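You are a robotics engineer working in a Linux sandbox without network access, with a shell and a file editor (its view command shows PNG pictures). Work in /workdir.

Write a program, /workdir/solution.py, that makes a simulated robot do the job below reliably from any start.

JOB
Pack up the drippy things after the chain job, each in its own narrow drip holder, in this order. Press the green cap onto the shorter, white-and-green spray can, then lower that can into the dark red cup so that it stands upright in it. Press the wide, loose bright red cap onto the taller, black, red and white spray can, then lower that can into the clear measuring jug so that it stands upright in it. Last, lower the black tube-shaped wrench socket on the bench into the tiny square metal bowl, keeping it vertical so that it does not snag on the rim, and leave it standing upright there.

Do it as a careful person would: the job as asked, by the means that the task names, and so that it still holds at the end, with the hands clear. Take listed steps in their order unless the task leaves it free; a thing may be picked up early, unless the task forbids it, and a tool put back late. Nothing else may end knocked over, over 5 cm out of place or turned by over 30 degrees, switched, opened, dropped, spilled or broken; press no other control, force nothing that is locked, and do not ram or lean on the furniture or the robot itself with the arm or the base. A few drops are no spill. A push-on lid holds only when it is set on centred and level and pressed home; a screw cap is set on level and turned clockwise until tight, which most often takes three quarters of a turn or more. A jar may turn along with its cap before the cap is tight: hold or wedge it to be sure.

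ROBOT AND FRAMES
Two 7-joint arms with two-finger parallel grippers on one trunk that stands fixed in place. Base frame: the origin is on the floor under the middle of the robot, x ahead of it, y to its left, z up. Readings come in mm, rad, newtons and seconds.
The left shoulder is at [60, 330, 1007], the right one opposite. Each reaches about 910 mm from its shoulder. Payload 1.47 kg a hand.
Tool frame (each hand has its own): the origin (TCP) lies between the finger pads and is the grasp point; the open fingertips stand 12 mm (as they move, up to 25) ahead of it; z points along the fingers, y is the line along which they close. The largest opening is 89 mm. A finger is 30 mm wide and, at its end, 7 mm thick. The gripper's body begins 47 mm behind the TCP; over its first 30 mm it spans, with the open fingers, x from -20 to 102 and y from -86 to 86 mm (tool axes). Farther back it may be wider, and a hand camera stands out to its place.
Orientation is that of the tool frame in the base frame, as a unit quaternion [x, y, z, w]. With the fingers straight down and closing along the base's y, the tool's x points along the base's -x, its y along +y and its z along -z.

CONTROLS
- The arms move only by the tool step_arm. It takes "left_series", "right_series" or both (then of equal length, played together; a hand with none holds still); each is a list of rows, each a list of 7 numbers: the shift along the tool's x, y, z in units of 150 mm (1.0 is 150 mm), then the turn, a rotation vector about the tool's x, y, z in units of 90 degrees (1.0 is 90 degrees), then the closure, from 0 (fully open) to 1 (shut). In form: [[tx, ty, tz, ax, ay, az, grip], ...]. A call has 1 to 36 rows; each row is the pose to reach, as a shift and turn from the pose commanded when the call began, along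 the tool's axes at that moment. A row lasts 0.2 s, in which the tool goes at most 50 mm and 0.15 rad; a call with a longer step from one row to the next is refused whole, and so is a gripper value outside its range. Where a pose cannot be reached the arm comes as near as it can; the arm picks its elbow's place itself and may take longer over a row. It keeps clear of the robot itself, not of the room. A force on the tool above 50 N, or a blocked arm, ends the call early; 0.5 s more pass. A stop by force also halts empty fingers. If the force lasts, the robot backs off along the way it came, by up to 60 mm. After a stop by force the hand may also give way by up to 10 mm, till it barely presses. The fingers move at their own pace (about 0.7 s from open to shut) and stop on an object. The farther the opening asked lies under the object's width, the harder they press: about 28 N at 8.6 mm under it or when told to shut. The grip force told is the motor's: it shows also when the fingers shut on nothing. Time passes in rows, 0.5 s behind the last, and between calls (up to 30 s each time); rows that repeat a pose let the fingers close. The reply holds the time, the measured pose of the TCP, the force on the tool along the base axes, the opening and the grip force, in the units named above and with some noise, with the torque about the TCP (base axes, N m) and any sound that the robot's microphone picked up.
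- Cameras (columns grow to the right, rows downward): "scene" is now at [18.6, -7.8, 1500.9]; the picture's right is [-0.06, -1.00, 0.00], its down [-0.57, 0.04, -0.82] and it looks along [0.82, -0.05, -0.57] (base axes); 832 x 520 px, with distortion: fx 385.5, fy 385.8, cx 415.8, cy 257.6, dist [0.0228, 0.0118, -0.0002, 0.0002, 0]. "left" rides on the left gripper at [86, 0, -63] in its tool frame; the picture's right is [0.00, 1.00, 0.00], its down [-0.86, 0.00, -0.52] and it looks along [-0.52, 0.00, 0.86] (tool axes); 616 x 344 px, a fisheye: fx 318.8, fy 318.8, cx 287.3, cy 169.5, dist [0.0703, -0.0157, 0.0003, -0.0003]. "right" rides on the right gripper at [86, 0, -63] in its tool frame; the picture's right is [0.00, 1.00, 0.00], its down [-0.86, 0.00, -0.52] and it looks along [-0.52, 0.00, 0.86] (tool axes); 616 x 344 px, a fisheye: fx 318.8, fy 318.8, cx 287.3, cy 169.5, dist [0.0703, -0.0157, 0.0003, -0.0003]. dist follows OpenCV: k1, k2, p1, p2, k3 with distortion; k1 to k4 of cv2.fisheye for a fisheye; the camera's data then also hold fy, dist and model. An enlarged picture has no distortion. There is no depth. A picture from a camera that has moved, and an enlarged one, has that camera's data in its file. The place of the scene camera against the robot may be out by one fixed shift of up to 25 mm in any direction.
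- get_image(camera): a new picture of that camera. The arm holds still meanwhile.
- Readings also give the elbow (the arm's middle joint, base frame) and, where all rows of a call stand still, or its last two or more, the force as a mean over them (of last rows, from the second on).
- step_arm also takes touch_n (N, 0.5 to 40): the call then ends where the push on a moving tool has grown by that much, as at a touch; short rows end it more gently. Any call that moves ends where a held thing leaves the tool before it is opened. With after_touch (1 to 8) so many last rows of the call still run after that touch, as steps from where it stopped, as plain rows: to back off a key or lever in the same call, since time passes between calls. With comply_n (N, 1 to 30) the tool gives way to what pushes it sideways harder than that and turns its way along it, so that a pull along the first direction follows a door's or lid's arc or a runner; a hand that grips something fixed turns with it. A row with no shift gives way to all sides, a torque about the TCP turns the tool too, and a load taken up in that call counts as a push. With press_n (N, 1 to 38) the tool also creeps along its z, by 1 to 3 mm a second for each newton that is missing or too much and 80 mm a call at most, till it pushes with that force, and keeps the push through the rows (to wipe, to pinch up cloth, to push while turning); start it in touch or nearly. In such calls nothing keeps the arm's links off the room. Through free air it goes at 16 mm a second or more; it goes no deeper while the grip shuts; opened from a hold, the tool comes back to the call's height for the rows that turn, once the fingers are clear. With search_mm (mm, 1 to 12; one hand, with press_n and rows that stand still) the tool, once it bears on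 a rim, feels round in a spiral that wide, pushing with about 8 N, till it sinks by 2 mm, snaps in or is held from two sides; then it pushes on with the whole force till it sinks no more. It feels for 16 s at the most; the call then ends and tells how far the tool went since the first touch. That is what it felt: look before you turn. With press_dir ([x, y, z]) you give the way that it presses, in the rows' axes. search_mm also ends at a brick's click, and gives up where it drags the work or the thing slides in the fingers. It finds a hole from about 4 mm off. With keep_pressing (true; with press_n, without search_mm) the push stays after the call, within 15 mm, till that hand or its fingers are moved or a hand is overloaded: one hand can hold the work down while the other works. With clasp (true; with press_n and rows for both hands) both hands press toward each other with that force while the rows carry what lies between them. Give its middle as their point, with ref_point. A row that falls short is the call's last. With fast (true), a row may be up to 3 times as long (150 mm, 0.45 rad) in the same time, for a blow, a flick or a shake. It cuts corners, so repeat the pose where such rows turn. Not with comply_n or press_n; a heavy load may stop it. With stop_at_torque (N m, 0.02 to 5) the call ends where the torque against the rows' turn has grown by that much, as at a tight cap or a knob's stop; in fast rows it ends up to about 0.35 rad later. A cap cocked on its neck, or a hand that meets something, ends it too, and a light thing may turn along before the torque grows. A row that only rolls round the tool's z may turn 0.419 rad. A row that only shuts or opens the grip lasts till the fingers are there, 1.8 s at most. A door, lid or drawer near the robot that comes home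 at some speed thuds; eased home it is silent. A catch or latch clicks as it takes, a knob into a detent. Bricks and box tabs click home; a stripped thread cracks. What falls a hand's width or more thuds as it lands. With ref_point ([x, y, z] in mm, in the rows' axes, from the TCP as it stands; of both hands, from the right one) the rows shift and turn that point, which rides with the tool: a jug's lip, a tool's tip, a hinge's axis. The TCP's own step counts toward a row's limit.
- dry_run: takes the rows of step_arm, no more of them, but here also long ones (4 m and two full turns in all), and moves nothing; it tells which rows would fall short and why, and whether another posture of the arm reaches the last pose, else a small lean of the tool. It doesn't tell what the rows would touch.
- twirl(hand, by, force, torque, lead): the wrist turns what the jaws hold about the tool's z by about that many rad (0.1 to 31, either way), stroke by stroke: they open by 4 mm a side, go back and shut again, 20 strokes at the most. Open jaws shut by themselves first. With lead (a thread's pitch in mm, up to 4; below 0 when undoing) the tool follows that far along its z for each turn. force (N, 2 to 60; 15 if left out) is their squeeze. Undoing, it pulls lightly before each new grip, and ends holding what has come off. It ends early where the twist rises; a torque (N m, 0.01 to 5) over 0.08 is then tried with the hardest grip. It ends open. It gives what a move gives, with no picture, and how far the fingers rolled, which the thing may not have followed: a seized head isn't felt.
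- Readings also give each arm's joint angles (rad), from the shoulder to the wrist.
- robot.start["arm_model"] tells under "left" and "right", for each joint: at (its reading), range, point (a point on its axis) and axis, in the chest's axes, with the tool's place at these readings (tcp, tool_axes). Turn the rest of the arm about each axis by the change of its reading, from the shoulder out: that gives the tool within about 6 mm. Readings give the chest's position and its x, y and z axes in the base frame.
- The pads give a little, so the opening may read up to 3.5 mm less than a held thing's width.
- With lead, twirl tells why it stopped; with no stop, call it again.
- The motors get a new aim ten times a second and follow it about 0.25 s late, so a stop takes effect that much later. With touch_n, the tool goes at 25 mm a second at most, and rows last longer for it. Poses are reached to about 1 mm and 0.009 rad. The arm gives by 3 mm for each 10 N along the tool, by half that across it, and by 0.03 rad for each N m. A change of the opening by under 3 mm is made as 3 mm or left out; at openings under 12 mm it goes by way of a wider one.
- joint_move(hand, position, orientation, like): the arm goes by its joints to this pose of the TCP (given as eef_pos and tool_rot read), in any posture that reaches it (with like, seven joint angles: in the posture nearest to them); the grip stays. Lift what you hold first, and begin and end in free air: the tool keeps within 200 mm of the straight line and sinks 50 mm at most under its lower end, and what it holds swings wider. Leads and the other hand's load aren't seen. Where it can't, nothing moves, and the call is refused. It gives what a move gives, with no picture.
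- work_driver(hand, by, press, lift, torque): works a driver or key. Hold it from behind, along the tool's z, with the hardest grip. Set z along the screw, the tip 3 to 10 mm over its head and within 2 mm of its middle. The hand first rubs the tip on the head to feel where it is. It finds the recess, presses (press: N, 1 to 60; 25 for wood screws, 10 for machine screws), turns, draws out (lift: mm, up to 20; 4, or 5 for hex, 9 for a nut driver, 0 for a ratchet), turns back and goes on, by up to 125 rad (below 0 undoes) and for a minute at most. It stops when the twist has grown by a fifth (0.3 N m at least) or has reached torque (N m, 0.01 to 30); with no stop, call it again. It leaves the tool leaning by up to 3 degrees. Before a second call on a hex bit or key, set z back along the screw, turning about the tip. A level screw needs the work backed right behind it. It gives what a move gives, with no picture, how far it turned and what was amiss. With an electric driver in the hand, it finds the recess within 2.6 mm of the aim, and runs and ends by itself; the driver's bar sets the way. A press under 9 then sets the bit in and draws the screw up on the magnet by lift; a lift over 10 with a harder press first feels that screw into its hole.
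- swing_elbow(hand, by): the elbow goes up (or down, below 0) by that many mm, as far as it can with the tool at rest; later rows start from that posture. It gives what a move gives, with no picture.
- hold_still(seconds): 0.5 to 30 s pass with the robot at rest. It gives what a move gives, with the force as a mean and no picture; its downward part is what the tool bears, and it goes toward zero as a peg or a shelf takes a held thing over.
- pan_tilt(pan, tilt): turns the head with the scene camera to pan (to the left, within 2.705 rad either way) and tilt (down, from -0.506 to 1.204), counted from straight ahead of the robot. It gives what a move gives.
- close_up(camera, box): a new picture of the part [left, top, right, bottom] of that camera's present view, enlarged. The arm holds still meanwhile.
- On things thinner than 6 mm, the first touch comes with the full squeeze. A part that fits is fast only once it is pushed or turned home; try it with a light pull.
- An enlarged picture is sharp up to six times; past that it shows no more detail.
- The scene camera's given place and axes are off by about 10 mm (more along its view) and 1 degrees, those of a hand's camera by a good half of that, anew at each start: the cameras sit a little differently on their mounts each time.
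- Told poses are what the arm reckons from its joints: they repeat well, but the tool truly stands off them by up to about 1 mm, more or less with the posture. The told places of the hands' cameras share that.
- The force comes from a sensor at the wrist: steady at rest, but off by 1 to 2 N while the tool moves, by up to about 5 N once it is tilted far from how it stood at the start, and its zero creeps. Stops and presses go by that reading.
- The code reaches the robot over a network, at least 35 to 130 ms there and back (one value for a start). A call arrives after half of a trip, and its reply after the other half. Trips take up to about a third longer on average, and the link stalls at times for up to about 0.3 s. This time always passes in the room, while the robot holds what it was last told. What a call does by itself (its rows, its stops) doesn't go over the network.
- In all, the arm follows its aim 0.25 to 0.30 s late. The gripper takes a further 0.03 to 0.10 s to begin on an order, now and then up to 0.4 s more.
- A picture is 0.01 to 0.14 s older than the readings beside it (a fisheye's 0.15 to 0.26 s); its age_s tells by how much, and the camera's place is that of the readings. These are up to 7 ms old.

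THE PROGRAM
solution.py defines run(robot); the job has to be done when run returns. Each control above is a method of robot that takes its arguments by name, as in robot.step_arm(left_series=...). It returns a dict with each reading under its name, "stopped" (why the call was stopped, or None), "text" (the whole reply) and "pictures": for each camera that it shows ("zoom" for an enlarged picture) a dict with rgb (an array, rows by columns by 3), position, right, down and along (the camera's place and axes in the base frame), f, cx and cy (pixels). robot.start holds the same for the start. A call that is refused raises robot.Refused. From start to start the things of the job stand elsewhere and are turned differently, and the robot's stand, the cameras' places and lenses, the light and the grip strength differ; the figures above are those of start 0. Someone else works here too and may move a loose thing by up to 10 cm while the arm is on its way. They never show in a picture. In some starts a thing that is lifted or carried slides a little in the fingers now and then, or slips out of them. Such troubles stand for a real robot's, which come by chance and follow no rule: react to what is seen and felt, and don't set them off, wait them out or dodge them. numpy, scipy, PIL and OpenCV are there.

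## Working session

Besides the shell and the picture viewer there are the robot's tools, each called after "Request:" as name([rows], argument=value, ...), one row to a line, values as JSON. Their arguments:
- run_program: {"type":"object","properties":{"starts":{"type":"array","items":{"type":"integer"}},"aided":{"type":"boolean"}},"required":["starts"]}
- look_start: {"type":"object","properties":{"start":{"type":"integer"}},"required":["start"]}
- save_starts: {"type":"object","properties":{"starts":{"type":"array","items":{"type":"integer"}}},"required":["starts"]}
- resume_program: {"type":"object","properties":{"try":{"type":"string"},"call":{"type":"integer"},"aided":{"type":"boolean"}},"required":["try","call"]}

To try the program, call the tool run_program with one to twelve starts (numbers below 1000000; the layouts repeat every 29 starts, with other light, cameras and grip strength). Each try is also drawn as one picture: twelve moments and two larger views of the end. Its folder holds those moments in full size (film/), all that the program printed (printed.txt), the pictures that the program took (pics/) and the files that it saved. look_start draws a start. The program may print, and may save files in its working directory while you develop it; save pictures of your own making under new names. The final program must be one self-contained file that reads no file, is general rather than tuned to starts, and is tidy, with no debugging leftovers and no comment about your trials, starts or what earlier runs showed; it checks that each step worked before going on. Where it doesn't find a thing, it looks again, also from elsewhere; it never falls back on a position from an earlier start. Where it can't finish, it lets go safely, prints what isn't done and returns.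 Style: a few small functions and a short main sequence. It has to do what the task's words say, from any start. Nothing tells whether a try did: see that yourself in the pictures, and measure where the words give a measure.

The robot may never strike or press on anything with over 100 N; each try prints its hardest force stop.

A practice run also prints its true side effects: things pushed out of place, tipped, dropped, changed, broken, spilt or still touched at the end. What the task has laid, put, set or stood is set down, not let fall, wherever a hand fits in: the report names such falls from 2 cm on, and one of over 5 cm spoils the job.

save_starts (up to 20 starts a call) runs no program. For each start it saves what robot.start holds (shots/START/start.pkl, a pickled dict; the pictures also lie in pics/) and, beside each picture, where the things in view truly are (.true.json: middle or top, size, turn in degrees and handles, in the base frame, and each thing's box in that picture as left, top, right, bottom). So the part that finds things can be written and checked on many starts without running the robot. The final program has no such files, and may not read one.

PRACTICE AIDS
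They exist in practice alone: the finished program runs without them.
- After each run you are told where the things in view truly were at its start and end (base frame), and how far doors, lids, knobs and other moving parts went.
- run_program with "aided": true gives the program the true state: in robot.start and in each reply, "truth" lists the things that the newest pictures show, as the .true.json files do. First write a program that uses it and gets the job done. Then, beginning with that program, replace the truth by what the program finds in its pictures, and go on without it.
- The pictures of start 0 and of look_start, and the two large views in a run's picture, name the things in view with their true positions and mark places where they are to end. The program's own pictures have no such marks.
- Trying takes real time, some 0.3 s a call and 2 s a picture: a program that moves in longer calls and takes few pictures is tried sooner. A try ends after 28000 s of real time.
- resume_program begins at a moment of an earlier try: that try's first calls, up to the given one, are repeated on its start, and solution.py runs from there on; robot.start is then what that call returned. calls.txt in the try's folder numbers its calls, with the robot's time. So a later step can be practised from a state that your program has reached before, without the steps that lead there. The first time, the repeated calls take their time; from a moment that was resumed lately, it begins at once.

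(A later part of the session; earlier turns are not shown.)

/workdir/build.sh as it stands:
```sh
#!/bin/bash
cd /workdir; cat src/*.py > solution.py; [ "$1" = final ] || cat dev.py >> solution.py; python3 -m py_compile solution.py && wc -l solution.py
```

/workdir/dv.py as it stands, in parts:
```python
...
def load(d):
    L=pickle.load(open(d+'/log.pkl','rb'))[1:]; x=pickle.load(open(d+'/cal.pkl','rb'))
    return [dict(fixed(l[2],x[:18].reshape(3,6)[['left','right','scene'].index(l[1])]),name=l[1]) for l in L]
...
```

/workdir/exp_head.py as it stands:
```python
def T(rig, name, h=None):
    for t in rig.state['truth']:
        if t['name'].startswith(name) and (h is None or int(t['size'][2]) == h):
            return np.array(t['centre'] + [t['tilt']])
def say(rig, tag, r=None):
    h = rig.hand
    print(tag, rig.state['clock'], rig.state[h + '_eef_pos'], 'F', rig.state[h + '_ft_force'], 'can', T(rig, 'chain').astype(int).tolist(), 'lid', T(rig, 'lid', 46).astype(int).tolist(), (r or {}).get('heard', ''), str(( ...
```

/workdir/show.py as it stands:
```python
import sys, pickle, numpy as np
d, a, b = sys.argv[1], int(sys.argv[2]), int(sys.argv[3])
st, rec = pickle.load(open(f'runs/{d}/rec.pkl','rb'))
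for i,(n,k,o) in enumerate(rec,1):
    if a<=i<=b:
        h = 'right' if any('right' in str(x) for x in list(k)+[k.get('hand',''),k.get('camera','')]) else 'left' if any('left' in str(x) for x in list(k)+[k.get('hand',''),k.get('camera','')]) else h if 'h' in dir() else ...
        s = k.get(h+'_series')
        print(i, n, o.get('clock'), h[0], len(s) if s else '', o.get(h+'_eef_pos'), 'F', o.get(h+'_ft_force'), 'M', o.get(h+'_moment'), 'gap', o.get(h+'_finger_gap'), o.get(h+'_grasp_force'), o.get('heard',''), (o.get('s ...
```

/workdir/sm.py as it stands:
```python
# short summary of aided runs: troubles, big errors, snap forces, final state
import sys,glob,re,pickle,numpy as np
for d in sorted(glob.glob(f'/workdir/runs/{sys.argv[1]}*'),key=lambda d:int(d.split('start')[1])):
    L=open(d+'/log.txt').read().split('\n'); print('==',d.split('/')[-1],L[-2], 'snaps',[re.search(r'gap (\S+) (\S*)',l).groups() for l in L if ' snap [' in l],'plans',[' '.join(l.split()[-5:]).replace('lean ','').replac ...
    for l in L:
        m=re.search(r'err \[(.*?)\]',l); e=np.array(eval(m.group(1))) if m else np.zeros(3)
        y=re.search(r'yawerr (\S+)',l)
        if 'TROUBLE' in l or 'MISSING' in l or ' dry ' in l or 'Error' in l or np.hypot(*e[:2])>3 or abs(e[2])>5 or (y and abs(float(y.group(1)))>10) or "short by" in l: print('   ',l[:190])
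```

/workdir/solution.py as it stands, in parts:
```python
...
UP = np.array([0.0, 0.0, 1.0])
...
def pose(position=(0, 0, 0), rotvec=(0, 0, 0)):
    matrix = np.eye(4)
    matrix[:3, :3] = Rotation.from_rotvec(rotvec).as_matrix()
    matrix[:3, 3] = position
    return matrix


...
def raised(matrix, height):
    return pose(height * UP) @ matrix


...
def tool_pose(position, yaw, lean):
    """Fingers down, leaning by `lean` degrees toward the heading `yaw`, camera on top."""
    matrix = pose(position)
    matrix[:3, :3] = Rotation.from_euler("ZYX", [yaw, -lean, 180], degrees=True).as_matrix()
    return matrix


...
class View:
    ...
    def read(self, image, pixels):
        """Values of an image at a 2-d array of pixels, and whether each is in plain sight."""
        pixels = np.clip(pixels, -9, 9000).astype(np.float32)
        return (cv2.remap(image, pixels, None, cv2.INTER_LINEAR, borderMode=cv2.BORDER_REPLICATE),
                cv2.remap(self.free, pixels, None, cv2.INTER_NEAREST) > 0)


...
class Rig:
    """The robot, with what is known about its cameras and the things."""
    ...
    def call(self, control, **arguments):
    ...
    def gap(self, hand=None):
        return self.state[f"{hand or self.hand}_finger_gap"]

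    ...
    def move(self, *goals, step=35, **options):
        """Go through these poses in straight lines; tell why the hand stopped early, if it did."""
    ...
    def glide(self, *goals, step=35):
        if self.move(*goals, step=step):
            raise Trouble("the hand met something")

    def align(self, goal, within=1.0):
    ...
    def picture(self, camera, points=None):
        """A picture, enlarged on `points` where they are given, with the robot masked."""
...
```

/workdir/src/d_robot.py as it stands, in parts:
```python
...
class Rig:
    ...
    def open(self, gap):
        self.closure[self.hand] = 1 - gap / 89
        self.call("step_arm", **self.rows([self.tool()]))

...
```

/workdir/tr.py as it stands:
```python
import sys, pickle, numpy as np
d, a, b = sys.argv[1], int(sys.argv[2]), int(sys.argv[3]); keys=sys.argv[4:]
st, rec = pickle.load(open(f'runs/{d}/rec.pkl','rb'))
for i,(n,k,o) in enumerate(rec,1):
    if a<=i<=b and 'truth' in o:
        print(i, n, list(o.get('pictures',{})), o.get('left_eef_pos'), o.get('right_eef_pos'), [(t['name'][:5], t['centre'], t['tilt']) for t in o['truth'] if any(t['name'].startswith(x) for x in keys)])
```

```bash
cd /workdir && python3 show.py 011_start8 99 107 2>&1 | cut -c1-330; python3 tr.py 011_start8 101 106 chain | cut -c1-250; python3 show.py 011_start7 182 189 2>&1 | cut -c1-330;  python3 tr.py 011_start7 182 189 spray | cut -c1-250; python3 - <<'E'
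import pickle
st,rec=pickle.load(open('/workdir/runs/011_start7/rec.pkl','rb'))
print(rec[186][2]['text']); print([t for t in rec[188][2]['truth'] if t['name'].startswith('spray')])
E
```

```text
99 get_image None l  None F None M None gap None None  
100 close_up None l  None F None M None gap None None  
101 step_arm 152.6 l 7 [674.8, 210.7, 970.9] F [-0.5, -0.1, -0.1] M [0.02, -0.08, 0.02] gap 81.2 0.0  
102 step_arm 154.4 l 1 [674.7, 210.5, 970.9] F [-0.3, -0.1, -0.2] M [-0.04, -0.11, 0.04] gap 65.6 27.4  
103 step_arm 155.6 l 3 [674.7, 210.8, 1015.6] F [-0.7, 0.0, -0.1] M [0.03, -0.1, 0.02] gap 61.6 2.5  
104 hold_still 156.7 l  [675.0, 210.6, 1015.9] F [-0.4, -0.2, -0.2] M [0.03, -0.08, 0.02] gap 0.0 17.4  
105 step_arm 157.4 l 22 [674.9, 210.6, 1020.7] F [-0.5, -0.2, -0.4] M [0.02, -0.1, 0.02] gap 0.0 17.7  e commanded pose is now the measured one
106 step_arm 162.5 l 22 [399.8, 560.4, 1199.9] F [-0.4, -0.2, -0.4] M [0.03, -0.09, 0.01] gap 0.0 16.7  
107 close_up None l  None F None M None gap None None  
101 step_arm [] [674.8, 210.7, 970.9] [399.2, -559.8, 1199.6] [('chain', [676.0, 210.0, 901.0], 0)]
102 step_arm [] [674.7, 210.5, 970.9] [399.2, -559.8, 1199.6] [('chain', [676.0, 210.0, 901.0], 0)]
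103 step_arm [] [674.7, 210.8, 1015.6] [399.3, -559.6, 1199.6] [('chain', [740.0, 205.0, 903.0], 41)]
104 hold_still [] [675.0, 210.6, 1015.9] [399.2, -559.8, 1199.6] [('chain', [770.0, 205.0, 853.0], 90)]
105 step_arm [] [674.9, 210.6, 1020.7] [399.1, -559.8, 1199.6] [('chain', [770.0, 205.0, 853.0], 90)]
106 step_arm [] [399.8, 560.4, 1199.9] [399.2, -559.8, 1199.5] [('chain', [770.0, 205.0, 853.0], 90)]
182 hold_still 241.6 l  [399.6, 559.9, 1199.0] F [-0.8, 0.1, 0.0] M [-0.01, -0.09, 0.0] gap 80.8 0.2  
183 hold_still 242.6 l  [399.6, 559.9, 1199.0] F [-0.8, 0.0, 0.0] M [0.0, -0.1, 0.0] gap 80.8 0.0  
184 get_image None r  None F None M None gap None None  
185 close_up None r  None F None M None gap None None  
186 dry_run None r 11 None F None M None gap None None  
187 step_arm 245.6 r 10 [599.2, -124.1, 1130.7] F [0.6, 0.0, 0.3] M [0.0, 0.09, 0.01] gap 0.0 23.0 thud, thud e commanded pose is now the measured one
188 step_arm 250.7 r 22 [400.3, -560.3, 1201.0] F [0.7, 0.2, 0.3] M [-0.01, 0.1, -0.01] gap 0.0 22.9  
189 close_up None r  None F None M None gap None None  
182 hold_still [] [399.6, 559.9, 1199.0] [620.6, -209.1, 1038.2] [('spray', [621.0, -209.0, 954.0], 0)]
183 hold_still [] [399.6, 559.9, 1199.0] [620.5, -209.1, 1038.2] [('spray', [621.0, -209.0, 954.0], 0)]
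184 get_image ['right'] None None [('spray', [621.0, -209.0, 954.0], 0)]
185 close_up ['zoom'] None None [('spray', [621.0, -209.0, 954.0], 0)]
186 dry_run [] None None [('spray', [621.0, -209.0, 954.0], 0)]
187 step_arm [] [399.6, 559.9, 1199.0] [599.2, -124.1, 1130.7] [('spray', [579.0, -48.0, 853.0], 90)]
188 step_arm [] [399.6, 559.9, 1199.0] [400.3, -560.3, 1201.0] [('spray', [577.0, -48.0, 853.0], 90)]
189 close_up ['zoom'] None None [('spray', [577.0, -48.0, 853.0], 90)]
clock: 245.6
left_eef_pos: [399.6, 559.9, 1199.0]
left_tool_rot: [0.963, -0.002, 0.268, 0.001]
left_ft_force: [-0.8, 0.0, 0.2]
left_moment: [0.0, -0.09, 0.0]
left_finger_gap: 80.8
left_grasp_force: 0.0
left_joint angles: [-2.59, 0.908, 2.405, 2.012, -0.508, 1.3, -0.133]
left_elbow: [-98.3, 467.9, 1218.0]
right_eef_pos: [599.2, -124.1, 1130.7]
right_tool_rot: [0.957, 0.129, 0.256, -0.035]
right_ft_force: [0.6, 0.0, 0.3]
right_moment: [0.0, 0.09, 0.01]
right_finger_gap: 0.0
right_grasp_force: 23.0
right_joint angles: [-0.325, -0.065, 0.684, 1.829, -0.012, 0.843, 0.106]
right_elbow: [90.9, -304.9, 1302.1]
right joints allow a turn about the tool's z of: [2.967, -3.142]
chest position: [0.3, 0.1, 1007.0]
chest axes: [[1.0, 0.0, 0.0], [0.0, 1.0, 0.0], [0.0, 0.0, 1.0]]
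head pan, tilt: [-0.002, 0.799]
heard: thud, thud
stopped in row 7 (right hand): the held thing left the tool; the commanded pose is now the measured one
[{'name': 'spray can', 'centre': [577.0, -48.0, 853.0], 'size': [66.0, 66.0, 179.0], 'yaw': -168.0, 'tilt': 90, 'foot_top_z': [808.0, 898.0]}]
```

```bash
cd /workdir && cat src/*.py exp_head.py > solution.py && cat >> solution.py <<'E'

def run(robot):
    rig = Rig(robot); rig.hand='left'
    r = rig.call('hold_still', seconds=0.5)
    print([t for t in r['truth'] if t['name'][:3] in ('cha','lid')])
    c, l = T(rig,'chain')[:3], T(rig,'lid',46)[:3]
    ax = (l-c)/np.linalg.norm(l-c); yaw=np.degrees(np.arctan2(ax[1],ax[0]))
    take = tool_pose(l - 8*ax + 3*UP, yaw, 28)
    rig.open(82)
    rig.glide(raised(take,250), raised(take,60)); rig.align(raised(take,60))
    rig.picture('left'); rig.picture('scene')
    print(rig.move(take, step=10, touch_n=4)); say(rig,'down')
    rig.open(0); say(rig,'grip'); print(rig.gap())
    for h in (10,25,50,80,110,140,170,200):
        x = 150-np.sqrt(max(0,150**2-min(h,150)**2))
        rig.move(pose(-x*0.6*ax) @ raised(take,h), step=10); r=rig.call('hold_still', seconds=0.5); say(rig,f'h{h}',r); print(rig.gap(), r['left_moment'])
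    rig.picture('left'); rig.picture('scene')
E
```

```text
(no output)
```

Request:
resume_program(try="011_start8", call=106, aided=true)

```text
start 8: the program crashed; ended at 164 s after 1 calls; force stops 0; side effects: none; picture: runs/012_start8/film.png
truly, at the start (base frame, mm): chain lube can middle [674.0, 208.0, 901.0], turned -46.0 degrees; dark red parts cup middle [722.0, 41.0, 843.0], turned 109.0 degrees; spray can middle [682.0, -266.0, 909.0], turned 176.0 degrees; measuring jug middle [547.0, -146.0, 892.0], turned 99.0 degrees; extra-large impact socket middle [587.0, 258.0, 840.0], turned 118.0 degrees; float bowl middle [582.0, 66.0, 832.0], turned 126.0 degrees
truly, at the end (base frame, mm): chain lube can middle [770.0, 205.0, 853.0], turned -99.0 degrees; dark red parts cup middle [722.0, 41.0, 843.0], turned 109.0 degrees; spray can middle [682.0, -266.0, 909.0], turned 176.0 degrees; measuring jug middle [547.0, -146.0, 892.0], turned 99.0 degrees; extra-large impact socket middle [587.0, 258.0, 840.0], turned 118.0 degrees; float bowl middle [582.0, 66.0, 832.0], turned 126.0 degrees; lid middle [590.0, -370.0, 846.0], turned 0.0 degrees
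truly, parts that move: right workbench drawer slides from 0 (shut) to 545 (open) mm: 0 at the start, 0 to 0 on the way, 0 at the end; left workbench drawer slides from 0 (shut) to 545 (open) mm: 0 at the start, 0 to 0 on the way, 0 at the end
[{'name': 'chain lube can', 'centre': [770.0, 205.0, 853.0], 'size': [66.0, 66.0, 162.0], 'yaw': -99.0, 'tilt': 90, 'foot_top_z': [807.0, 899.0]}, {'name': 'lid', 'centre': [590.0, -370.0, 846.0], 'size': [66.0, 66.0, 51.0], 'yaw': 0.0, 'tilt': 0, 'foot_top_z': [820.0, 871.0]}]
Traceback (most recent call last):
  File "solution.py", line 1028, in run
    c, l = T(rig,'chain')[:3], T(rig,'lid',46)[:3]
                               ~~~~~~~~~~~~~~~^^^^
TypeError: 'NoneType' object is not subscriptable
```

```bash
cd /workdir && sed -i "s/    r = rig.call('hold_still', seconds=0.5)\r\?$/    rig.picture('scene'); r = rig.call('hold_still', seconds=0.5)/" solution.py && tail -18 solution.py
```

```text
    print(tag, rig.state['clock'], rig.state[h + '_eef_pos'], 'F', rig.state[h + '_ft_force'], 'can', T(rig, 'chain').astype(int).tolist(), 'lid', T(rig, 'lid', 46).astype(int).tolist(), (r or {}).get('heard', ''), str((r or {}).get('stopped') or '')[-60:-30])

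def run(robot):
    rig = Rig(robot); rig.hand='left'
    rig.picture('scene'); r = rig.call('hold_still', seconds=0.5)
    print([t for t in r['truth'] if t['name'][:3] in ('cha','lid')])
    c, l = T(rig,'chain')[:3], T(rig,'lid',46)[:3]
    ax = (l-c)/np.linalg.norm(l-c); yaw=np.degrees(np.arctan2(ax[1],ax[0]))
    take = tool_pose(l - 8*ax + 3*UP, yaw, 28)
    rig.open(82)
    rig.glide(raised(take,250), raised(take,60)); rig.align(raised(take,60))
    rig.picture('left'); rig.picture('scene')
    print(rig.move(take, step=10, touch_n=4)); say(rig,'down')
    rig.open(0); say(rig,'grip'); print(rig.gap())
    for h in (10,25,50,80,110,140,170,200):
        x = 150-np.sqrt(max(0,150**2-min(h,150)**2))
        rig.move(pose(-x*0.6*ax) @ raised(take,h), step=10); r=rig.call('hold_still', seconds=0.5); say(rig,f'h{h}',r); print(rig.gap(), r['left_moment'])
    rig.picture('left'); rig.picture('scene')
```

Request:
resume_program(try="011_start8", call=106, aided=true)

```text
start 8: the program crashed; ended at 164 s after 2 calls; force stops 0; side effects: none; picture: runs/013_start8/film.png
truly, at the start (base frame, mm): chain lube can middle [674.0, 208.0, 901.0], turned -46.0 degrees; dark red parts cup middle [722.0, 41.0, 843.0], turned 109.0 degrees; spray can middle [682.0, -266.0, 909.0], turned 176.0 degrees; measuring jug middle [547.0, -146.0, 892.0], turned 99.0 degrees; extra-large impact socket middle [587.0, 258.0, 840.0], turned 118.0 degrees; float bowl middle [582.0, 66.0, 832.0], turned 126.0 degrees
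truly, at the end (base frame, mm): chain lube can middle [770.0, 205.0, 853.0], turned -99.0 degrees; dark red parts cup middle [722.0, 41.0, 843.0], turned 109.0 degrees; spray can middle [682.0, -266.0, 909.0], turned 176.0 degrees; measuring jug middle [547.0, -146.0, 892.0], turned 99.0 degrees; extra-large impact socket middle [587.0, 258.0, 840.0], turned 118.0 degrees; float bowl middle [582.0, 66.0, 832.0], turned 126.0 degrees; lid middle [590.0, -370.0, 846.0], turned 0.0 degrees
[{'name': 'chain lube can', 'centre': [770.0, 205.0, 853.0], 'size': [66.0, 66.0, 162.0], 'yaw': -99.0, 'tilt': 90, 'foot_top_z': [807.0, 899.0]}, {'name': 'lid', 'centre': [590.0, -370.0, 846.0], 'size': [66.0, 66.0, 51.0], 'yaw': 0.0, 'tilt': 0, 'foot_top_z': [820.0, 871.0]}]
Traceback (most recent call last):
  File "solution.py", line 1028, in run
    c, l = T(rig,'chain')[:3], T(rig,'lid',46)[:3]
                               ~~~~~~~~~~~~~~~^^^^
TypeError: 'NoneType' object is not subscriptable
```

```bash
cd /workdir && python3 - <<'E'
s=open('solution.py').read()
s=s.replace("c, l = T(rig,'chain')[:3], T(rig,'lid',46)[:3]","c = T(rig,'chain')[:3]; l = c + 72*np.array([np.cos(np.radians(-9)),np.sin(np.radians(-9)),0])")
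s=s.replace("'lid', T(rig, 'lid', 46).astype(int).tolist(), ","")
open('solution.py','w').write(s)
e=open('exp_head.py').read().replace("'lid', T(rig, 'lid', 46).astype(int).tolist(), ","")
open('exp_head.py','w').write(e+'\n')
E
```

```text
(no output)
```

Request:
resume_program(try="011_start8", call=106, aided=true)

```text
start 8: the program ran to its end; ended at 199 s after 27 calls; force stops 0; side effects: lubricant can is still touched; lubricant can/cap is still touched; picture: runs/014_start8/film.png
truly, at the start (base frame, mm): chain lube can middle [674.0, 208.0, 901.0], turned -46.0 degrees; dark red parts cup middle [722.0, 41.0, 843.0], turned 109.0 degrees; spray can middle [682.0, -266.0, 909.0], turned 176.0 degrees; measuring jug middle [547.0, -146.0, 892.0], turned 99.0 degrees; extra-large impact socket middle [587.0, 258.0, 840.0], turned 118.0 degrees; float bowl middle [582.0, 66.0, 832.0], turned 126.0 degrees
truly, at the end (base frame, mm): chain lube can middle [680.0, 220.0, 1052.0], turned -97.0 degrees; dark red parts cup middle [722.0, 41.0, 843.0], turned 109.0 degrees; spray can middle [682.0, -266.0, 909.0], turned 176.0 degrees; measuring jug middle [547.0, -146.0, 892.0], turned 99.0 degrees; extra-large impact socket middle [587.0, 258.0, 840.0], turned 118.0 degrees; float bowl middle [582.0, 66.0, 832.0], turned 126.0 degrees; lid middle [751.0, 208.0, 1053.0], turned 79.0 degrees; friction disc middle [828.0, 291.0, 828.0], turned 26.0 degrees; friction disc middle [828.0, 293.0, 825.0], turned 13.0 degrees; friction disc middle [828.0, 295.0, 822.0], turned 0.0 degrees; clutch basket middle [988.0, 305.0, 840.0], turned 0.0 degrees; clutch hub middle [968.0, 20.0, 837.0], turned 0.0 degrees; yellow wire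 brush middle [843.0, -89.0, 830.0], turned -8.0 degrees; left workbench drawer middle [771.0, 368.0, 678.0], slid to 0.0 (shut 0.0, open 545.0); red rag middle [878.0, 520.0, 823.0], its own corners [[782.0, 386.0, 821.0], [1000.0, 420.0, 821.0], [971.0, 654.0, 821.0], [748.0, 623.0, 821.0]], 99% lying open; clutch bolt middle [1089.0, 175.0, 828.0], turned -12.0 degrees
truly, parts that move: degreaser spray trigger turns from 0 (shut) to 20 (open) degrees: -0 at the start, -0 to -0 on the way, -0 at the end; left workbench drawer slides from 0 (shut) to 545 (open) mm: 0 at the start, 0 to 0 on the way, 0 at the end
[{'name': 'chain lube can', 'centre': [770.0, 205.0, 853.0], 'size': [66.0, 66.0, 162.0], 'yaw': -99.0, 'tilt': 90, 'foot_top_z': [807.0, 899.0]}, {'name': 'lid', 'centre': [590.0, -370.0, 846.0], 'size': [66.0, 66.0, 51.0], 'yaw': 0.0, 'tilt': 0, 'foot_top_z': [820.0, 871.0]}]
None
down 177.4 [833.8, 194.6, 855.6] F [-0.5, 0.0, -0.2] can [770, 205, 853, 90]  
grip 179.2 [833.8, 193.9, 856.0] F [-0.5, -0.1, 0.0] can [770, 204, 853, 90]  
65.6
h10 181.3 [833.7, 195.9, 865.3] F [-0.4, 0.1, -3.2] can [770, 206, 862, 90]  
65.6 [-0.04, -0.3, 0.0]
h25 183.4 [831.3, 194.3, 881.3] F [-0.5, -0.1, -3.2] can [767, 205, 878, 90]  
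65.2 [-0.02, -0.3, 0.01]
h50 185.7 [828.4, 196.9, 905.9] F [-0.5, 0.0, -3.3] can [764, 207, 902, 90]  
65.2 [-0.03, -0.31, 0.0]
h80 188.3 [819.2, 196.1, 936.5] F [-0.6, -0.1, -3.2] can [755, 206, 933, 90]  
65.2 [-0.01, -0.31, 0.01]
h110 190.8 [804.9, 199.3, 965.0] F [-0.4, 0.0, -3.3] can [741, 210, 961, 89]  
65.2 [-0.03, -0.29, 0.0]
h140 193.5 [776.4, 204.7, 996.4] F [-0.4, 0.1, -3.4] can [712, 215, 992, 89]  
65.2 [-0.03, -0.29, 0.0]
h170 196.2 [744.1, 208.5, 1026.1] F [-0.3, -0.1, -3.2] can [680, 219, 1022, 89]  
65.2 [-0.01, -0.27, 0.01]
h200 198.5 [744.0, 209.2, 1055.8] F [-0.5, 0.0, -3.2] can [680, 220, 1052, 89]  
65.2 [-0.03, -0.3, 0.01]
```

```bash
cd /workdir && ./build.sh
```

```text
1075 solution.py
```

Request:
run_program(starts=[9,10,11,12,13,14,15,16,17,18,19,20], aided=true)

```text
start 9: the program ran to its end; ended at 303 s after 230 calls; force stops 0; side effects: none; picture: runs/015_start9/film.png
truly, at the start (base frame, mm): chain lube can middle [630.0, 215.0, 901.0], turned -79.0 degrees; dark red parts cup middle [769.0, 90.0, 843.0], turned 176.0 degrees; spray can middle [558.0, -502.0, 909.0], turned -134.0 degrees; measuring jug middle [587.0, -155.0, 892.0], turned 162.0 degrees; extra-large impact socket middle [508.0, 323.0, 840.0], turned 12.0 degrees; float bowl middle [646.0, 1.0, 832.0], turned -93.0 degrees
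truly, at the end (base frame, mm): chain lube can middle [769.0, 90.0, 905.0], turned -89.0 degrees; dark red parts cup middle [769.0, 90.0, 843.0], turned 176.0 degrees; spray can middle [600.0, -160.0, 913.0], turned -96.0 degrees; measuring jug middle [587.0, -155.0, 892.0], turned 162.0 degrees; extra-large impact socket middle [646.0, 2.0, 844.0], turned -19.0 degrees; float bowl middle [646.0, 1.0, 832.0], turned -93.0 degrees
truly, parts that move: right workbench drawer slides from 0 (shut) to 545 (open) mm: 0 at the start, 0 to 0 on the way, 0 at the end; left workbench drawer slides from 0 (shut) to 545 (open) mm: 0 at the start, 0 to 0 on the way, 0 at the end

start 10: the program ran to its end; ended at 701 s after 569 calls; force stops 0; side effects: none; picture: runs/015_start10/film.png
truly, at the start (base frame, mm): chain lube can middle [498.0, 413.0, 901.0], turned 1.0 degrees; dark red parts cup middle [607.0, 154.0, 843.0], turned -171.0 degrees; spray can middle [565.0, -456.0, 909.0], turned 147.0 degrees; measuring jug middle [623.0, -94.0, 892.0], turned -83.0 degrees; extra-large impact socket middle [520.0, -13.0, 840.0], turned -153.0 degrees; float bowl middle [516.0, 256.0, 832.0], turned -50.0 degrees
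truly, at the end (base frame, mm): chain lube can middle [608.0, 155.0, 905.0], turned -27.0 degrees; dark red parts cup middle [607.0, 154.0, 843.0], turned -171.0 degrees; spray can middle [587.0, -279.0, 853.0], turned 162.0 degrees; measuring jug middle [633.0, -77.0, 892.0], turned -69.0 degrees; extra-large impact socket middle [520.0, -13.0, 840.0], turned -153.0 degrees; float bowl middle [516.0, 256.0, 832.0], turned -50.0 degrees
truly, parts that move: right workbench drawer slides from 0 (shut) to 545 (open) mm: 0 at the start, 0 to 0 on the way, 0 at the end; left workbench drawer slides from 0 (shut) to 545 (open) mm: 0 at the start, 0 to 0 on the way, 0 at the end
the tall can has left the fingers
the tall can is not found
the tall can is not found
the tall can is not found
the tall can is not found
the tall can is not found
the tall can is not found
the tall can is not found
the tall can is not found
the tall can is not found
the tall can is not found
the tall can is not found
the tall can is not found
not done: tall can to jug
not done: socket to bowl

start 11: the program ran to its end; ended at 275 s after 228 calls; force stops 0; side effects: none; picture: runs/015_start11/film.png
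truly, at the start (base frame, mm): chain lube can middle [589.0, 165.0, 901.0], turned -99.0 degrees; dark red parts cup middle [601.0, 10.0, 843.0], turned 176.0 degrees; spray can middle [520.0, -521.0, 909.0], turned -10.0 degrees; measuring jug middle [540.0, -192.0, 892.0], turned -110.0 degrees; extra-large impact socket middle [618.0, 299.0, 840.0], turned -159.0 degrees; float bowl middle [457.0, -44.0, 832.0], turned -94.0 degrees; lid middle [550.0, 300.0, 843.0], turned 0.0 degrees
truly, at the end (base frame, mm): chain lube can middle [602.0, 9.0, 905.0], turned -112.0 degrees; dark red parts cup middle [601.0, 10.0, 843.0], turned 176.0 degrees; spray can middle [546.0, -177.0, 913.0], turned 29.0 degrees; measuring jug middle [540.0, -192.0, 892.0], turned -110.0 degrees; extra-large impact socket middle [457.0, -44.0, 844.0], turned 160.0 degrees; float bowl middle [457.0, -44.0, 832.0], turned -94.0 degrees
truly, parts that move: left workbench drawer slides from 0 (shut) to 545 (open) mm: 0 at the start, 0 to 0 on the way, 0 at the end; right workbench drawer slides from 0 (shut) to 545 (open) mm: 0 at the start, 0 to 0 on the way, 0 at the end

start 12: the program ran to its end; ended at 326 s after 258 calls; force stops 0; side effects: none; picture: runs/015_start12/film.png
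truly, at the start (base frame, mm): chain lube can middle [535.0, 277.0, 901.0], turned 2.0 degrees; dark red parts cup middle [672.0, 98.0, 843.0], turned -25.0 degrees; spray can middle [599.0, -440.0, 909.0], turned -73.0 degrees; measuring jug middle [586.0, -86.0, 892.0], turned -2.0 degrees; extra-large impact socket middle [573.0, 192.0, 840.0], turned 152.0 degrees; float bowl middle [493.0, 126.0, 832.0], turned 72.0 degrees
truly, at the end (base frame, mm): chain lube can middle [672.0, 97.0, 905.0], turned -7.0 degrees; dark red parts cup middle [672.0, 98.0, 843.0], turned -25.0 degrees; spray can middle [572.0, -86.0, 913.0], turned -32.0 degrees; measuring jug middle [586.0, -86.0, 892.0], turned -2.0 degrees; extra-large impact socket middle [492.0, 126.0, 844.0], turned 152.0 degrees; float bowl middle [493.0, 126.0, 832.0], turned 72.0 degrees
truly, parts that move: right workbench drawer slides from 0 (shut) to 545 (open) mm: 0 at the start, 0 to 0 on the way, 0 at the end; left workbench drawer slides from 0 (shut) to 545 (open) mm: 0 at the start, 0 to 0 on the way, 0 at the end

start 13: the program ran to its end; ended at 363 s after 334 calls; force stops 0; side effects: none; picture: runs/015_start13/film.png
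truly, at the start (base frame, mm): chain lube can middle [589.0, 438.0, 901.0], turned 7.0 degrees; dark red parts cup middle [781.0, 109.0, 843.0], turned 8.0 degrees; spray can middle [697.0, -422.0, 909.0], turned -2.0 degrees; measuring jug middle [555.0, -101.0, 892.0], turned -12.0 degrees; extra-large impact socket middle [791.0, 23.0, 840.0], turned 69.0 degrees; float bowl middle [523.0, 155.0, 832.0], turned 95.0 degrees
truly, at the end (base frame, mm): chain lube can middle [782.0, 109.0, 905.0], turned -26.0 degrees; dark red parts cup middle [781.0, 109.0, 843.0], turned 8.0 degrees; spray can middle [541.0, -98.0, 913.0], turned 35.0 degrees; measuring jug middle [555.0, -101.0, 892.0], turned -11.0 degrees; extra-large impact socket middle [527.0, 155.0, 844.0], turned 19.0 degrees; float bowl middle [524.0, 155.0, 832.0], turned 93.0 degrees
truly, parts that move: right workbench drawer slides from 0 (shut) to 545 (open) mm: 0 at the start, 0 to 0 on the way, 0 at the end; left workbench drawer slides from 0 (shut) to 545 (open) mm: 0 at the start, 0 to 0 on the way, 0 at the end
the socket has not come down on its seat
the socket has not come down on its seat
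the socket has not come down on its seat
the socket has not come down on its seat
the socket has not come down on its seat
the socket has not come down on its seat
the socket is not where it was

start 14: the program ran to its end; ended at 314 s after 244 calls; force stops 0; side effects: none; picture: runs/015_start14/film.png
truly, at the start (base frame, mm): chain lube can middle [637.0, 202.0, 901.0], turned -46.0 degrees; dark red parts cup middle [809.0, 11.0, 843.0], turned -7.0 degrees; spray can middle [725.0, -323.0, 909.0], turned -131.0 degrees; measuring jug middle [552.0, -241.0, 892.0], turned 93.0 degrees; extra-large impact socket middle [485.0, 95.0, 840.0], turned 14.0 degrees; float bowl middle [526.0, 32.0, 832.0], turned -44.0 degrees
truly, at the end (base frame, mm): chain lube can middle [810.0, 11.0, 905.0], turned -49.0 degrees; dark red parts cup middle [809.0, 11.0, 843.0], turned -7.0 degrees; spray can middle [555.0, -254.0, 913.0], turned -122.0 degrees; measuring jug middle [552.0, -241.0, 892.0], turned 93.0 degrees; extra-large impact socket middle [527.0, 31.0, 844.0], turned 24.0 degrees; float bowl middle [526.0, 32.0, 832.0], turned -44.0 degrees; lid middle [555.0, -254.0, 997.0], turned -10.0 degrees
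truly, parts that move: left workbench drawer slides from 0 (shut) to 545 (open) mm: 0 at the start, 0 to 0 on the way, 0 at the end; right workbench drawer slides from 0 (shut) to 545 (open) mm: 0 at the start, 0 to 0 on the way, 0 at the end

start 15: the program ran to its end; ended at 361 s after 297 calls; force stops 0; side effects: none; picture: runs/015_start15/film.png
truly, at the start (base frame, mm): chain lube can middle [502.0, 258.0, 901.0], turned 54.0 degrees; dark red parts cup middle [784.0, 11.0, 843.0], turned -91.0 degrees; spray can middle [720.0, -232.0, 909.0], turned 38.0 degrees; measuring jug middle [586.0, -229.0, 892.0], turned 95.0 degrees; extra-large impact socket middle [553.0, 109.0, 840.0], turned 12.0 degrees; float bowl middle [648.0, 143.0, 832.0], turned 82.0 degrees
truly, at the end (base frame, mm): chain lube can middle [785.0, 10.0, 905.0], turned 42.0 degrees; dark red parts cup middle [784.0, 11.0, 843.0], turned -91.0 degrees; spray can middle [586.0, -244.0, 913.0], turned 38.0 degrees; measuring jug middle [586.0, -229.0, 892.0], turned 95.0 degrees; extra-large impact socket middle [648.0, 143.0, 844.0], turned 16.0 degrees; float bowl middle [648.0, 143.0, 832.0], turned 82.0 degrees; lid middle [586.0, -244.0, 997.0], turned -56.0 degrees
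truly, parts that move: right workbench drawer slides from 0 (shut) to 545 (open) mm: 0 at the start, 0 to 0 on the way, 0 at the end; left workbench drawer slides from 0 (shut) to 545 (open) mm: 0 at the start, 0 to 0 on the way, 0 at the end
no way to bring the socket to the bowl
no way to bring the socket to the bowl
no way to bring the socket to the bowl
no way to bring the socket to the bowl
no way to bring the socket to the bowl
no way to bring the socket to the bowl
no way to bring the socket to the bowl
no way to bring the socket to the bowl

start 16: the program ran to its end; ended at 423 s after 335 calls; force stops 0; side effects: none; picture: runs/015_start16/film.png
truly, at the start (base frame, mm): chain lube can middle [530.0, 232.0, 901.0], turned -127.0 degrees; dark red parts cup middle [812.0, 97.0, 843.0], turned -149.0 degrees; spray can middle [674.0, -277.0, 909.0], turned -91.0 degrees; measuring jug middle [636.0, 10.0, 892.0], turned 84.0 degrees; extra-large impact socket middle [657.0, 147.0, 840.0], turned 9.0 degrees; float bowl middle [526.0, -164.0, 832.0], turned -143.0 degrees
truly, at the end (base frame, mm): chain lube can middle [811.0, 96.0, 905.0], turned -135.0 degrees; dark red parts cup middle [812.0, 97.0, 843.0], turned -149.0 degrees; spray can middle [634.0, -7.0, 913.0], turned -70.0 degrees; measuring jug middle [636.0, 10.0, 892.0], turned 84.0 degrees; extra-large impact socket middle [525.0, -164.0, 844.0], turned 54.0 degrees; float bowl middle [526.0, -164.0, 832.0], turned -143.0 degrees
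truly, parts that move: right workbench drawer slides from 0 (shut) to 545 (open) mm: 0 at the start, 0 to 0 on the way, 0 at the end; left workbench drawer slides from 0 (shut) to 545 (open) mm: 0 at the start, 0 to 0 on the way, 0 at the end
the red cap has left the fingers
the socket has not come down on its seat

start 17: the program ran to its end; ended at 279 s after 226 calls; force stops 0; side effects: none; picture: runs/015_start17/film.png
truly, at the start (base frame, mm): chain lube can middle [683.0, 305.0, 901.0], turned -33.0 degrees; dark red parts cup middle [801.0, 143.0, 843.0], turned -144.0 degrees; spray can middle [697.0, -207.0, 909.0], turned 80.0 degrees; measuring jug middle [637.0, -53.0, 892.0], turned 170.0 degrees; extra-large impact socket middle [594.0, 234.0, 840.0], turned -47.0 degrees; float bowl middle [620.0, 65.0, 832.0], turned -76.0 degrees
truly, at the end (base frame, mm): chain lube can middle [800.0, 142.0, 905.0], turned -40.0 degrees; dark red parts cup middle [801.0, 143.0, 843.0], turned -143.0 degrees; spray can middle [652.0, -56.0, 913.0], turned 87.0 degrees; measuring jug middle [637.0, -53.0, 892.0], turned 170.0 degrees; extra-large impact socket middle [620.0, 65.0, 844.0], turned -61.0 degrees; float bowl middle [620.0, 65.0, 832.0], turned -76.0 degrees
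truly, parts that move: left workbench drawer slides from 0 (shut) to 545 (open) mm: 0 at the start, 0 to 0 on the way, 0 at the end; right workbench drawer slides from 0 (shut) to 545 (open) mm: 0 at the start, 0 to 0 on the way, 0 at the end

start 18: the program ran to its end; ended at 387 s after 301 calls; force stops 0; side effects: none; picture: runs/015_start18/film.png
truly, at the start (base frame, mm): chain lube can middle [506.0, 320.0, 901.0], turned -148.0 degrees; dark red parts cup middle [841.0, 176.0, 843.0], turned -166.0 degrees; spray can middle [633.0, -168.0, 909.0], turned 169.0 degrees; measuring jug middle [543.0, 10.0, 892.0], turned -115.0 degrees; extra-large impact socket middle [572.0, 179.0, 840.0], turned -108.0 degrees; float bowl middle [722.0, 117.0, 832.0], turned -125.0 degrees
truly, at the end (base frame, mm): chain lube can middle [843.0, 176.0, 905.0], turned -156.0 degrees; dark red parts cup middle [841.0, 176.0, 843.0], turned -166.0 degrees; spray can middle [551.0, 23.0, 913.0], turned 179.0 degrees; measuring jug middle [543.0, 10.0, 892.0], turned -114.0 degrees; extra-large impact socket middle [722.0, 117.0, 844.0], turned -132.0 degrees; float bowl middle [722.0, 117.0, 832.0], turned -125.0 degrees
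truly, parts that move: right workbench drawer slides from 0 (shut) to 545 (open) mm: 0 at the start, 0 to 0 on the way, 0 at the end; left workbench drawer slides from 0 (shut) to 545 (open) mm: 0 at the start, 0 to 0 on the way, 0 at the end
the green cap has left the fingers
the bowl is not where it was
the bowl is not where it was

start 19: the program ran to its end; ended at 304 s after 226 calls; force stops 0; side effects: none; picture: runs/015_start19/film.png
truly, at the start (base frame, mm): chain lube can middle [678.0, 245.0, 901.0], turned 59.0 degrees; dark red parts cup middle [882.0, 118.0, 843.0], turned -95.0 degrees; spray can middle [546.0, -288.0, 909.0], turned -174.0 degrees; measuring jug middle [686.0, -191.0, 892.0], turned -4.0 degrees; extra-large impact socket middle [765.0, 30.0, 840.0], turned -96.0 degrees; float bowl middle [545.0, 165.0, 832.0], turned -127.0 degrees
truly, at the end (base frame, mm): chain lube can middle [884.0, 118.0, 905.0], turned 58.0 degrees; dark red parts cup middle [882.0, 118.0, 843.0], turned -95.0 degrees; spray can middle [672.0, -190.0, 913.0], turned -165.0 degrees; measuring jug middle [686.0, -191.0, 892.0], turned -4.0 degrees; extra-large impact socket middle [544.0, 164.0, 844.0], turned -91.0 degrees; float bowl middle [545.0, 165.0, 832.0], turned -127.0 degrees
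truly, parts that move: left workbench drawer slides from 0 (shut) to 545 (open) mm: 0 at the start, 0 to 0 on the way, 0 at the end; right workbench drawer slides from 0 (shut) to 545 (open) mm: 0 at the start, 0 to 0 on the way, 0 at the end

start 20: the program ran to its end; ended at 318 s after 242 calls; force stops 0; side effects: none; picture: runs/015_start20/film.png
truly, at the start (base frame, mm): chain lube can middle [678.0, 426.0, 901.0], turned 90.0 degrees; dark red parts cup middle [679.0, 245.0, 843.0], turned 104.0 degrees; spray can middle [635.0, -472.0, 909.0], turned 162.0 degrees; measuring jug middle [599.0, -194.0, 892.0], turned -105.0 degrees; extra-large impact socket middle [782.0, 3.0, 840.0], turned -6.0 degrees; float bowl middle [548.0, 199.0, 832.0], turned -14.0 degrees
truly, at the end (base frame, mm): chain lube can middle [678.0, 245.0, 905.0], turned 69.0 degrees; dark red parts cup middle [679.0, 245.0, 843.0], turned 104.0 degrees; spray can middle [604.0, -178.0, 913.0], turned -161.0 degrees; measuring jug middle [599.0, -194.0, 892.0], turned -105.0 degrees; extra-large impact socket middle [547.0, 199.0, 844.0], turned 6.0 degrees; float bowl middle [548.0, 199.0, 832.0], turned -14.0 degrees
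truly, parts that move: left workbench drawer slides from 0 (shut) to 545 (open) mm: 0 at the start, 0 to 0 on the way, 0 at the end; right workbench drawer slides from 0 (shut) to 545 (open) mm: 0 at the start, 0 to 0 on the way, 0 at the end
```

```bash
cd /workdir && python3 sm.py 015 | cut -c1-200 | awk '{k=$0; sub(/^ *\[[0-9]+\] /,"",k); if (c[k]++<1) print}' | head -120
```

```text
== 015_start9 [230] cpu 34 snaps [('65.9', '16'), ('65.9', '16')] plans ['left 30 0.5', 'left 30 -10.2', 'right 30 -20.6', 'right 30 -18.6', 'left 30 1.4']
== 015_start10 [569] cpu 62 snaps [('64.9', '20'), ('0.0', '23')] plans ['left 30 126.3', 'left 30 7.6', 'right 30 -10.2', 'right 30 -9.8']
    [184] TROUBLE the tall can has left the fingers
    [188] find tall can MISSING [548.5, -336.1, 820.0] [0.0] err [-38.5, -57.1, 56.5] truetilt 90
    [217] find tall can MISSING [548.5, -336.1, 820.0] [0.0, 0.02, 0.01, 0.01] err [-38.5, -57.1, 56.5] truetilt 90
    [217] TROUBLE the tall can is not found
    [220] find tall can MISSING [548.5, -336.1, 820.0] [-0.0] err [-38.5, -57.1, 56.5] truetilt 90
    [249] find tall can MISSING [548.5, -336.1, 820.0] [0.0, 0.03, 0.02, 0.01] err [-38.5, -57.1, 56.5] truetilt 90
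    [281] find tall can MISSING [548.5, -336.1, 820.0] [0.0, 0.02, 0.02, 0.01] err [-38.5, -57.1, 56.5] truetilt 90
    [284] find tall can MISSING [548.5, -336.1, 820.0] [0.01] err [-38.5, -57.1, 56.5] truetilt 90
    [345] find tall can MISSING [548.5, -336.1, 820.0] [0.0, 0.04, 0.02, 0.02] err [-38.5, -57.1, 56.5] truetilt 90
    [377] find tall can MISSING [548.5, -336.1, 820.0] [0.0, 0.02, 0.02, 0.02] err [-38.5, -57.1, 56.5] truetilt 90
    [441] find tall can MISSING [548.5, -336.1, 820.0] [0.0, 0.03, 0.03, 0.02] err [-38.5, -57.1, 56.5] truetilt 90
== 015_start11 [228] cpu 34 snaps [('65.5', '20'), ('66.1', '16')] plans ['left 30 -5.9', 'left 30 -17.3', 'right 23 -45.6', 'right 30 -19.7', 'left 30 0.6']
== 015_start12 [258] cpu 36 snaps [('0.0', '28'), ('0.0', '28')] plans ['left 15 3.2', 'left 30 -11.2', 'right 30 -12.5', 'right 30 -11.9', 'right 30 50.3']
    [143] hold red cap [0.21, 0.26, 0.25, 0.25] grip [4.3, -1.3, 24.5] tilt 0.8 err [-5.6, 1.1, 4.4] truetilt 0
== 015_start13 [334] cpu 40 snaps [('65.7', '20'), ('0.0', '23')] plans ['left 45 72.7', 'left 30 12.1', 'right 30 -5.7', 'right 30 -6', 'left 45 11.7']
    [138] hold red cap [0.17, 0.21, 0.17, 0.17] grip [4.2, -0.5, 27.7] tilt 0.6 err [-4.6, 1.4, 2.7] truetilt 0
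    [215] find socket  [785.0, 22.2, 820.0] [0.12, 0.11, 0.1] err [-6.0, -0.8, 0.0] truetilt 0
    [223] hold socket [0.01, 0.05, 0.05, 0.04] grip [-3.9, -1.6, 51.7] tilt 0.0 err [-5.9, -0.8, 0.2] truetilt 0
    [228] hold socket [0.13, 0.15, 0.15, 0.14] grip [-4.6, -1.6, 55.9] tilt 0.3 err [-5.6, 1.8, -3.8] truetilt 0
    [232] hold socket [0.12, 0.13, 0.13, 0.12] grip [-4.8, -1.5, 57.3] tilt 0.5 err [-5.5, 1.2, -5.3] truetilt 0
    [235] TROUBLE the socket has not come down on its seat
    [243] hold socket [0.1, 0.11, 0.11, 0.11] grip [-4.8, -1.5, 57.3] tilt 0.2 err [-6.0, 2.0, -5.3] truetilt 2
    [247] hold socket [0.09, 0.11, 0.1, 0.09] grip [-4.8, -1.5, 57.3] tilt 0.2 err [-5.4, 1.4, -4.9] truetilt 2
    [258] hold socket [0.1, 0.13, 0.1, 0.1] grip [-5.2, -1.7, 57.5] tilt 1.8 err [-5.9, 1.8, -4.9] truetilt 2
    [262] hold socket [0.11, 0.12, 0.11, 0.11] grip [-5.2, -1.7, 57.5] tilt 0.3 err [-5.9, 1.6, -5.1] truetilt 4
    [273] hold socket [0.11, 0.13, 0.12, 0.12] grip [-5.2, -1.7, 57.5] tilt 0.3 err [-5.2, 1.5, -5.8] truetilt 1
    [277] hold socket [0.1, 0.12, 0.12, 0.11] grip [-5.2, -1.7, 57.5] tilt 0.2 err [-5.2, 1.8, -6.0] truetilt 0
    [288] hold socket [0.12, 0.13, 0.13, 0.13] grip [-5.2, -1.7, 57.5] tilt 0.3 err [-4.9, 2.2, -5.9] truetilt 1
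    [292] hold socket [0.1, 0.11, 0.11, 0.11] grip [-5.2, -1.7, 57.5] tilt 0.4 err [-5.2, 1.9, -5.7] truetilt 1
    [303] hold socket [0.11, 0.12, 0.12, 0.11] grip [-5.2, -1.7, 57.5] tilt 0.5 err [-5.8, 1.9, -6.3] truetilt 2
    [307] hold socket [0.08, 0.11, 0.11, 0.1] grip [-5.2, -1.7, 57.5] tilt 0.3 err [-5.2, 1.7, -6.3] truetilt 2
    [318] hold socket [0.1, 0.13, 0.13, 0.13] grip [-8.5, -3.6, 63.3] tilt 3.4 err [-4.7, 1.1, -12.7] truetilt 2
    [322] hold socket [0.14, 0.15, 0.15, 0.14] grip [-9.1, -3.4, 67.2] tilt 0.5 err [-4.2, 1.0, -17.6] truetilt 5
    [330] find socket MISSING [522.8, 153.3, 823.0] [0.05, 0.04] err [-4.2, -1.7, -1.0] truetilt 0
    [330] TROUBLE the socket is not where it was
    [334] find socket  [522.4, 153.9, 823.0] [0.18] err [-4.6, -1.1, -1.0] truetilt 0
    [334] find bowl  [521.2, 152.6, 820.0] [0.18] err [-2.8, -2.4, 0.0] truetilt 0
== 015_start14 [244] cpu 34 snaps [('0.0', '23'), ('65.6', '16')] plans ['left 30 -20.4', 'left 38 -16.1', 'right 38 21.2', 'right 30 1.8', 'left 30 -39.8']
    [240] find socket  [532.2, 31.7, 823.0] [0.12, 0.14, 0.06, 0.03] err [5.2, 0.7, -1.0] truetilt 0
    [244] find socket  [533.1, 31.8, 823.0] [0.13, 0.14] err [6.1, 0.8, -1.0] truetilt 0
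== 015_start15 [297] cpu 42 snaps [('0.0', '28'), ('65.5', '20')] plans ['left 15 -7', 'left 38 -7.6', 'right 53 65.8', 'right 30 9.9', 'left 30 -23.4']
    [244] find socket  [635.7, 141.3, 820.0] [0.02, 0.1, 0.08] err [-12.3, -1.7, -4.0] truetilt 0
    [244] TROUBLE no way to bring the socket to the bowl
    [247] find socket  [635.7, 141.4, 820.0] [0.09, 0.08, 0.08] err [-12.3, -1.6, -4.0] truetilt 0
    [250] find socket  [635.5, 141.4, 820.0] [0.09, 0.09, 0.07] err [-12.5, -1.6, -4.0] truetilt 0
    [253] find socket  [635.4, 141.3, 820.0] [0.1, 0.1, 0.08] err [-12.6, -1.7, -4.0] truetilt 0
    [256] find socket  [635.3, 141.3, 820.0] [0.09, 0.08, 0.08] err [-12.7, -1.7, -4.0] truetilt 0
    [259] find socket  [635.5, 141.4, 820.0] [0.1, 0.1, 0.08] err [-12.5, -1.6, -4.0] truetilt 0
    [262] find socket  [635.3, 141.3, 820.0] [0.08, 0.08, 0.08] err [-12.7, -1.7, -4.0] truetilt 0
    [265] find socket  [635.0, 141.2, 820.0] [0.08, 0.08, 0.08] err [-13.0, -1.8, -4.0] truetilt 0
    [268] find socket MISSING [635.0, 141.2, 820.0] [0.05, 0.09, 0.08] err [-13.0, -1.8, -4.0] truetilt 0
== 015_start16 [335] cpu 53 snaps [('0.0', '23'), ('64.8', '20')] plans ['left 15 8.8', 'left 30 -11.7', 'right 30 -4.3', 'right 30 -0.4', 'right 30 7.6', 'left 45 -84.3', 'left 30 -27']
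    [145] TROUBLE the red cap has left the fingers
    [260] find cup MISSING [810.9, 98.3, 820.0] [-0.0] err [-1.1, 1.3, -0.5] truetilt 0
    [260] find jug  [744.3, -17.6, 820.0] [0.02, 0.14, 0.13, 0.12] err [109.9, -13.2, 0.5] truetilt 0 yawerr -84
    [296] dry left hand would fall short: ro 1 is at the shoulder); short by 47.0 mm and 0.122 rad; another posture of the arm reaches 
    [331] find socket  [529.7, -164.3, 823.0] [0.09, 0.05, 0.04] err [4.7, -0.3, -1.0] truetilt 0
    [335] find socket  [531.6, -164.8, 823.0] [0.09, 0.08, 0.06] err [6.6, -0.8, -1.0] truetilt 0
    [335] find jug  [633.5, -3.2, 820.0] [0.12, 0.18, 0.17, 0.17] err [-1.0, 1.2, 0.5] truetilt 0 yawerr -35
== 015_start17 [226] cpu 34 snaps [('66.0', '16'), ('66.0', '16')] plans ['left 30 -21.2', 'left 30 -3', 'right 30 0.4', 'right 30 13.1', 'left 30 -9.3']
== 015_start18 [301] cpu 41 snaps [('66.0', '20'), ('65.7', '16')] plans ['left 38 -57.9', 'left 30 -70.5', 'left 38 -1.3', 'right 30 5.2', 'left 30 -39.8', 'left 30 -12.8']
    [52] TROUBLE the green cap has left the fingers
    [56] find green cap MISSING [573.2, 387.5, 820.0] [0.02, 0.05] err [-45.8, 8.5, 0.0] truetilt 0
    [269] find bowl MISSING [721.5, 117.8, 820.0] [0.07, 0.06, 0.05, 0.05] err [-0.5, 0.8, 0.0] truetilt 0
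    [269] TROUBLE the bowl is not where it was
    [272] find bowl  [733.0, 100.0, 820.0] [0.05, 0.1, 0.1, 0.09] err [11.0, -17.0, 0.0] truetilt 0
== 015_start19 [226] cpu 34 snaps [('65.1', '20'), ('65.9', '16')] plans ['left 30 -8.5', 'left 53 -8.6', 'right 30 64.4', 'right 30 0.8', 'left 30 -25.4']
== 015_start20 [242] cpu 39 snaps [('66.0', '16'), ('0.0', '23')] plans ['left 30 3.5', 'left 30 8', 'right 53 7.7', 'right 30 -17', 'left 30 -24.9']
```

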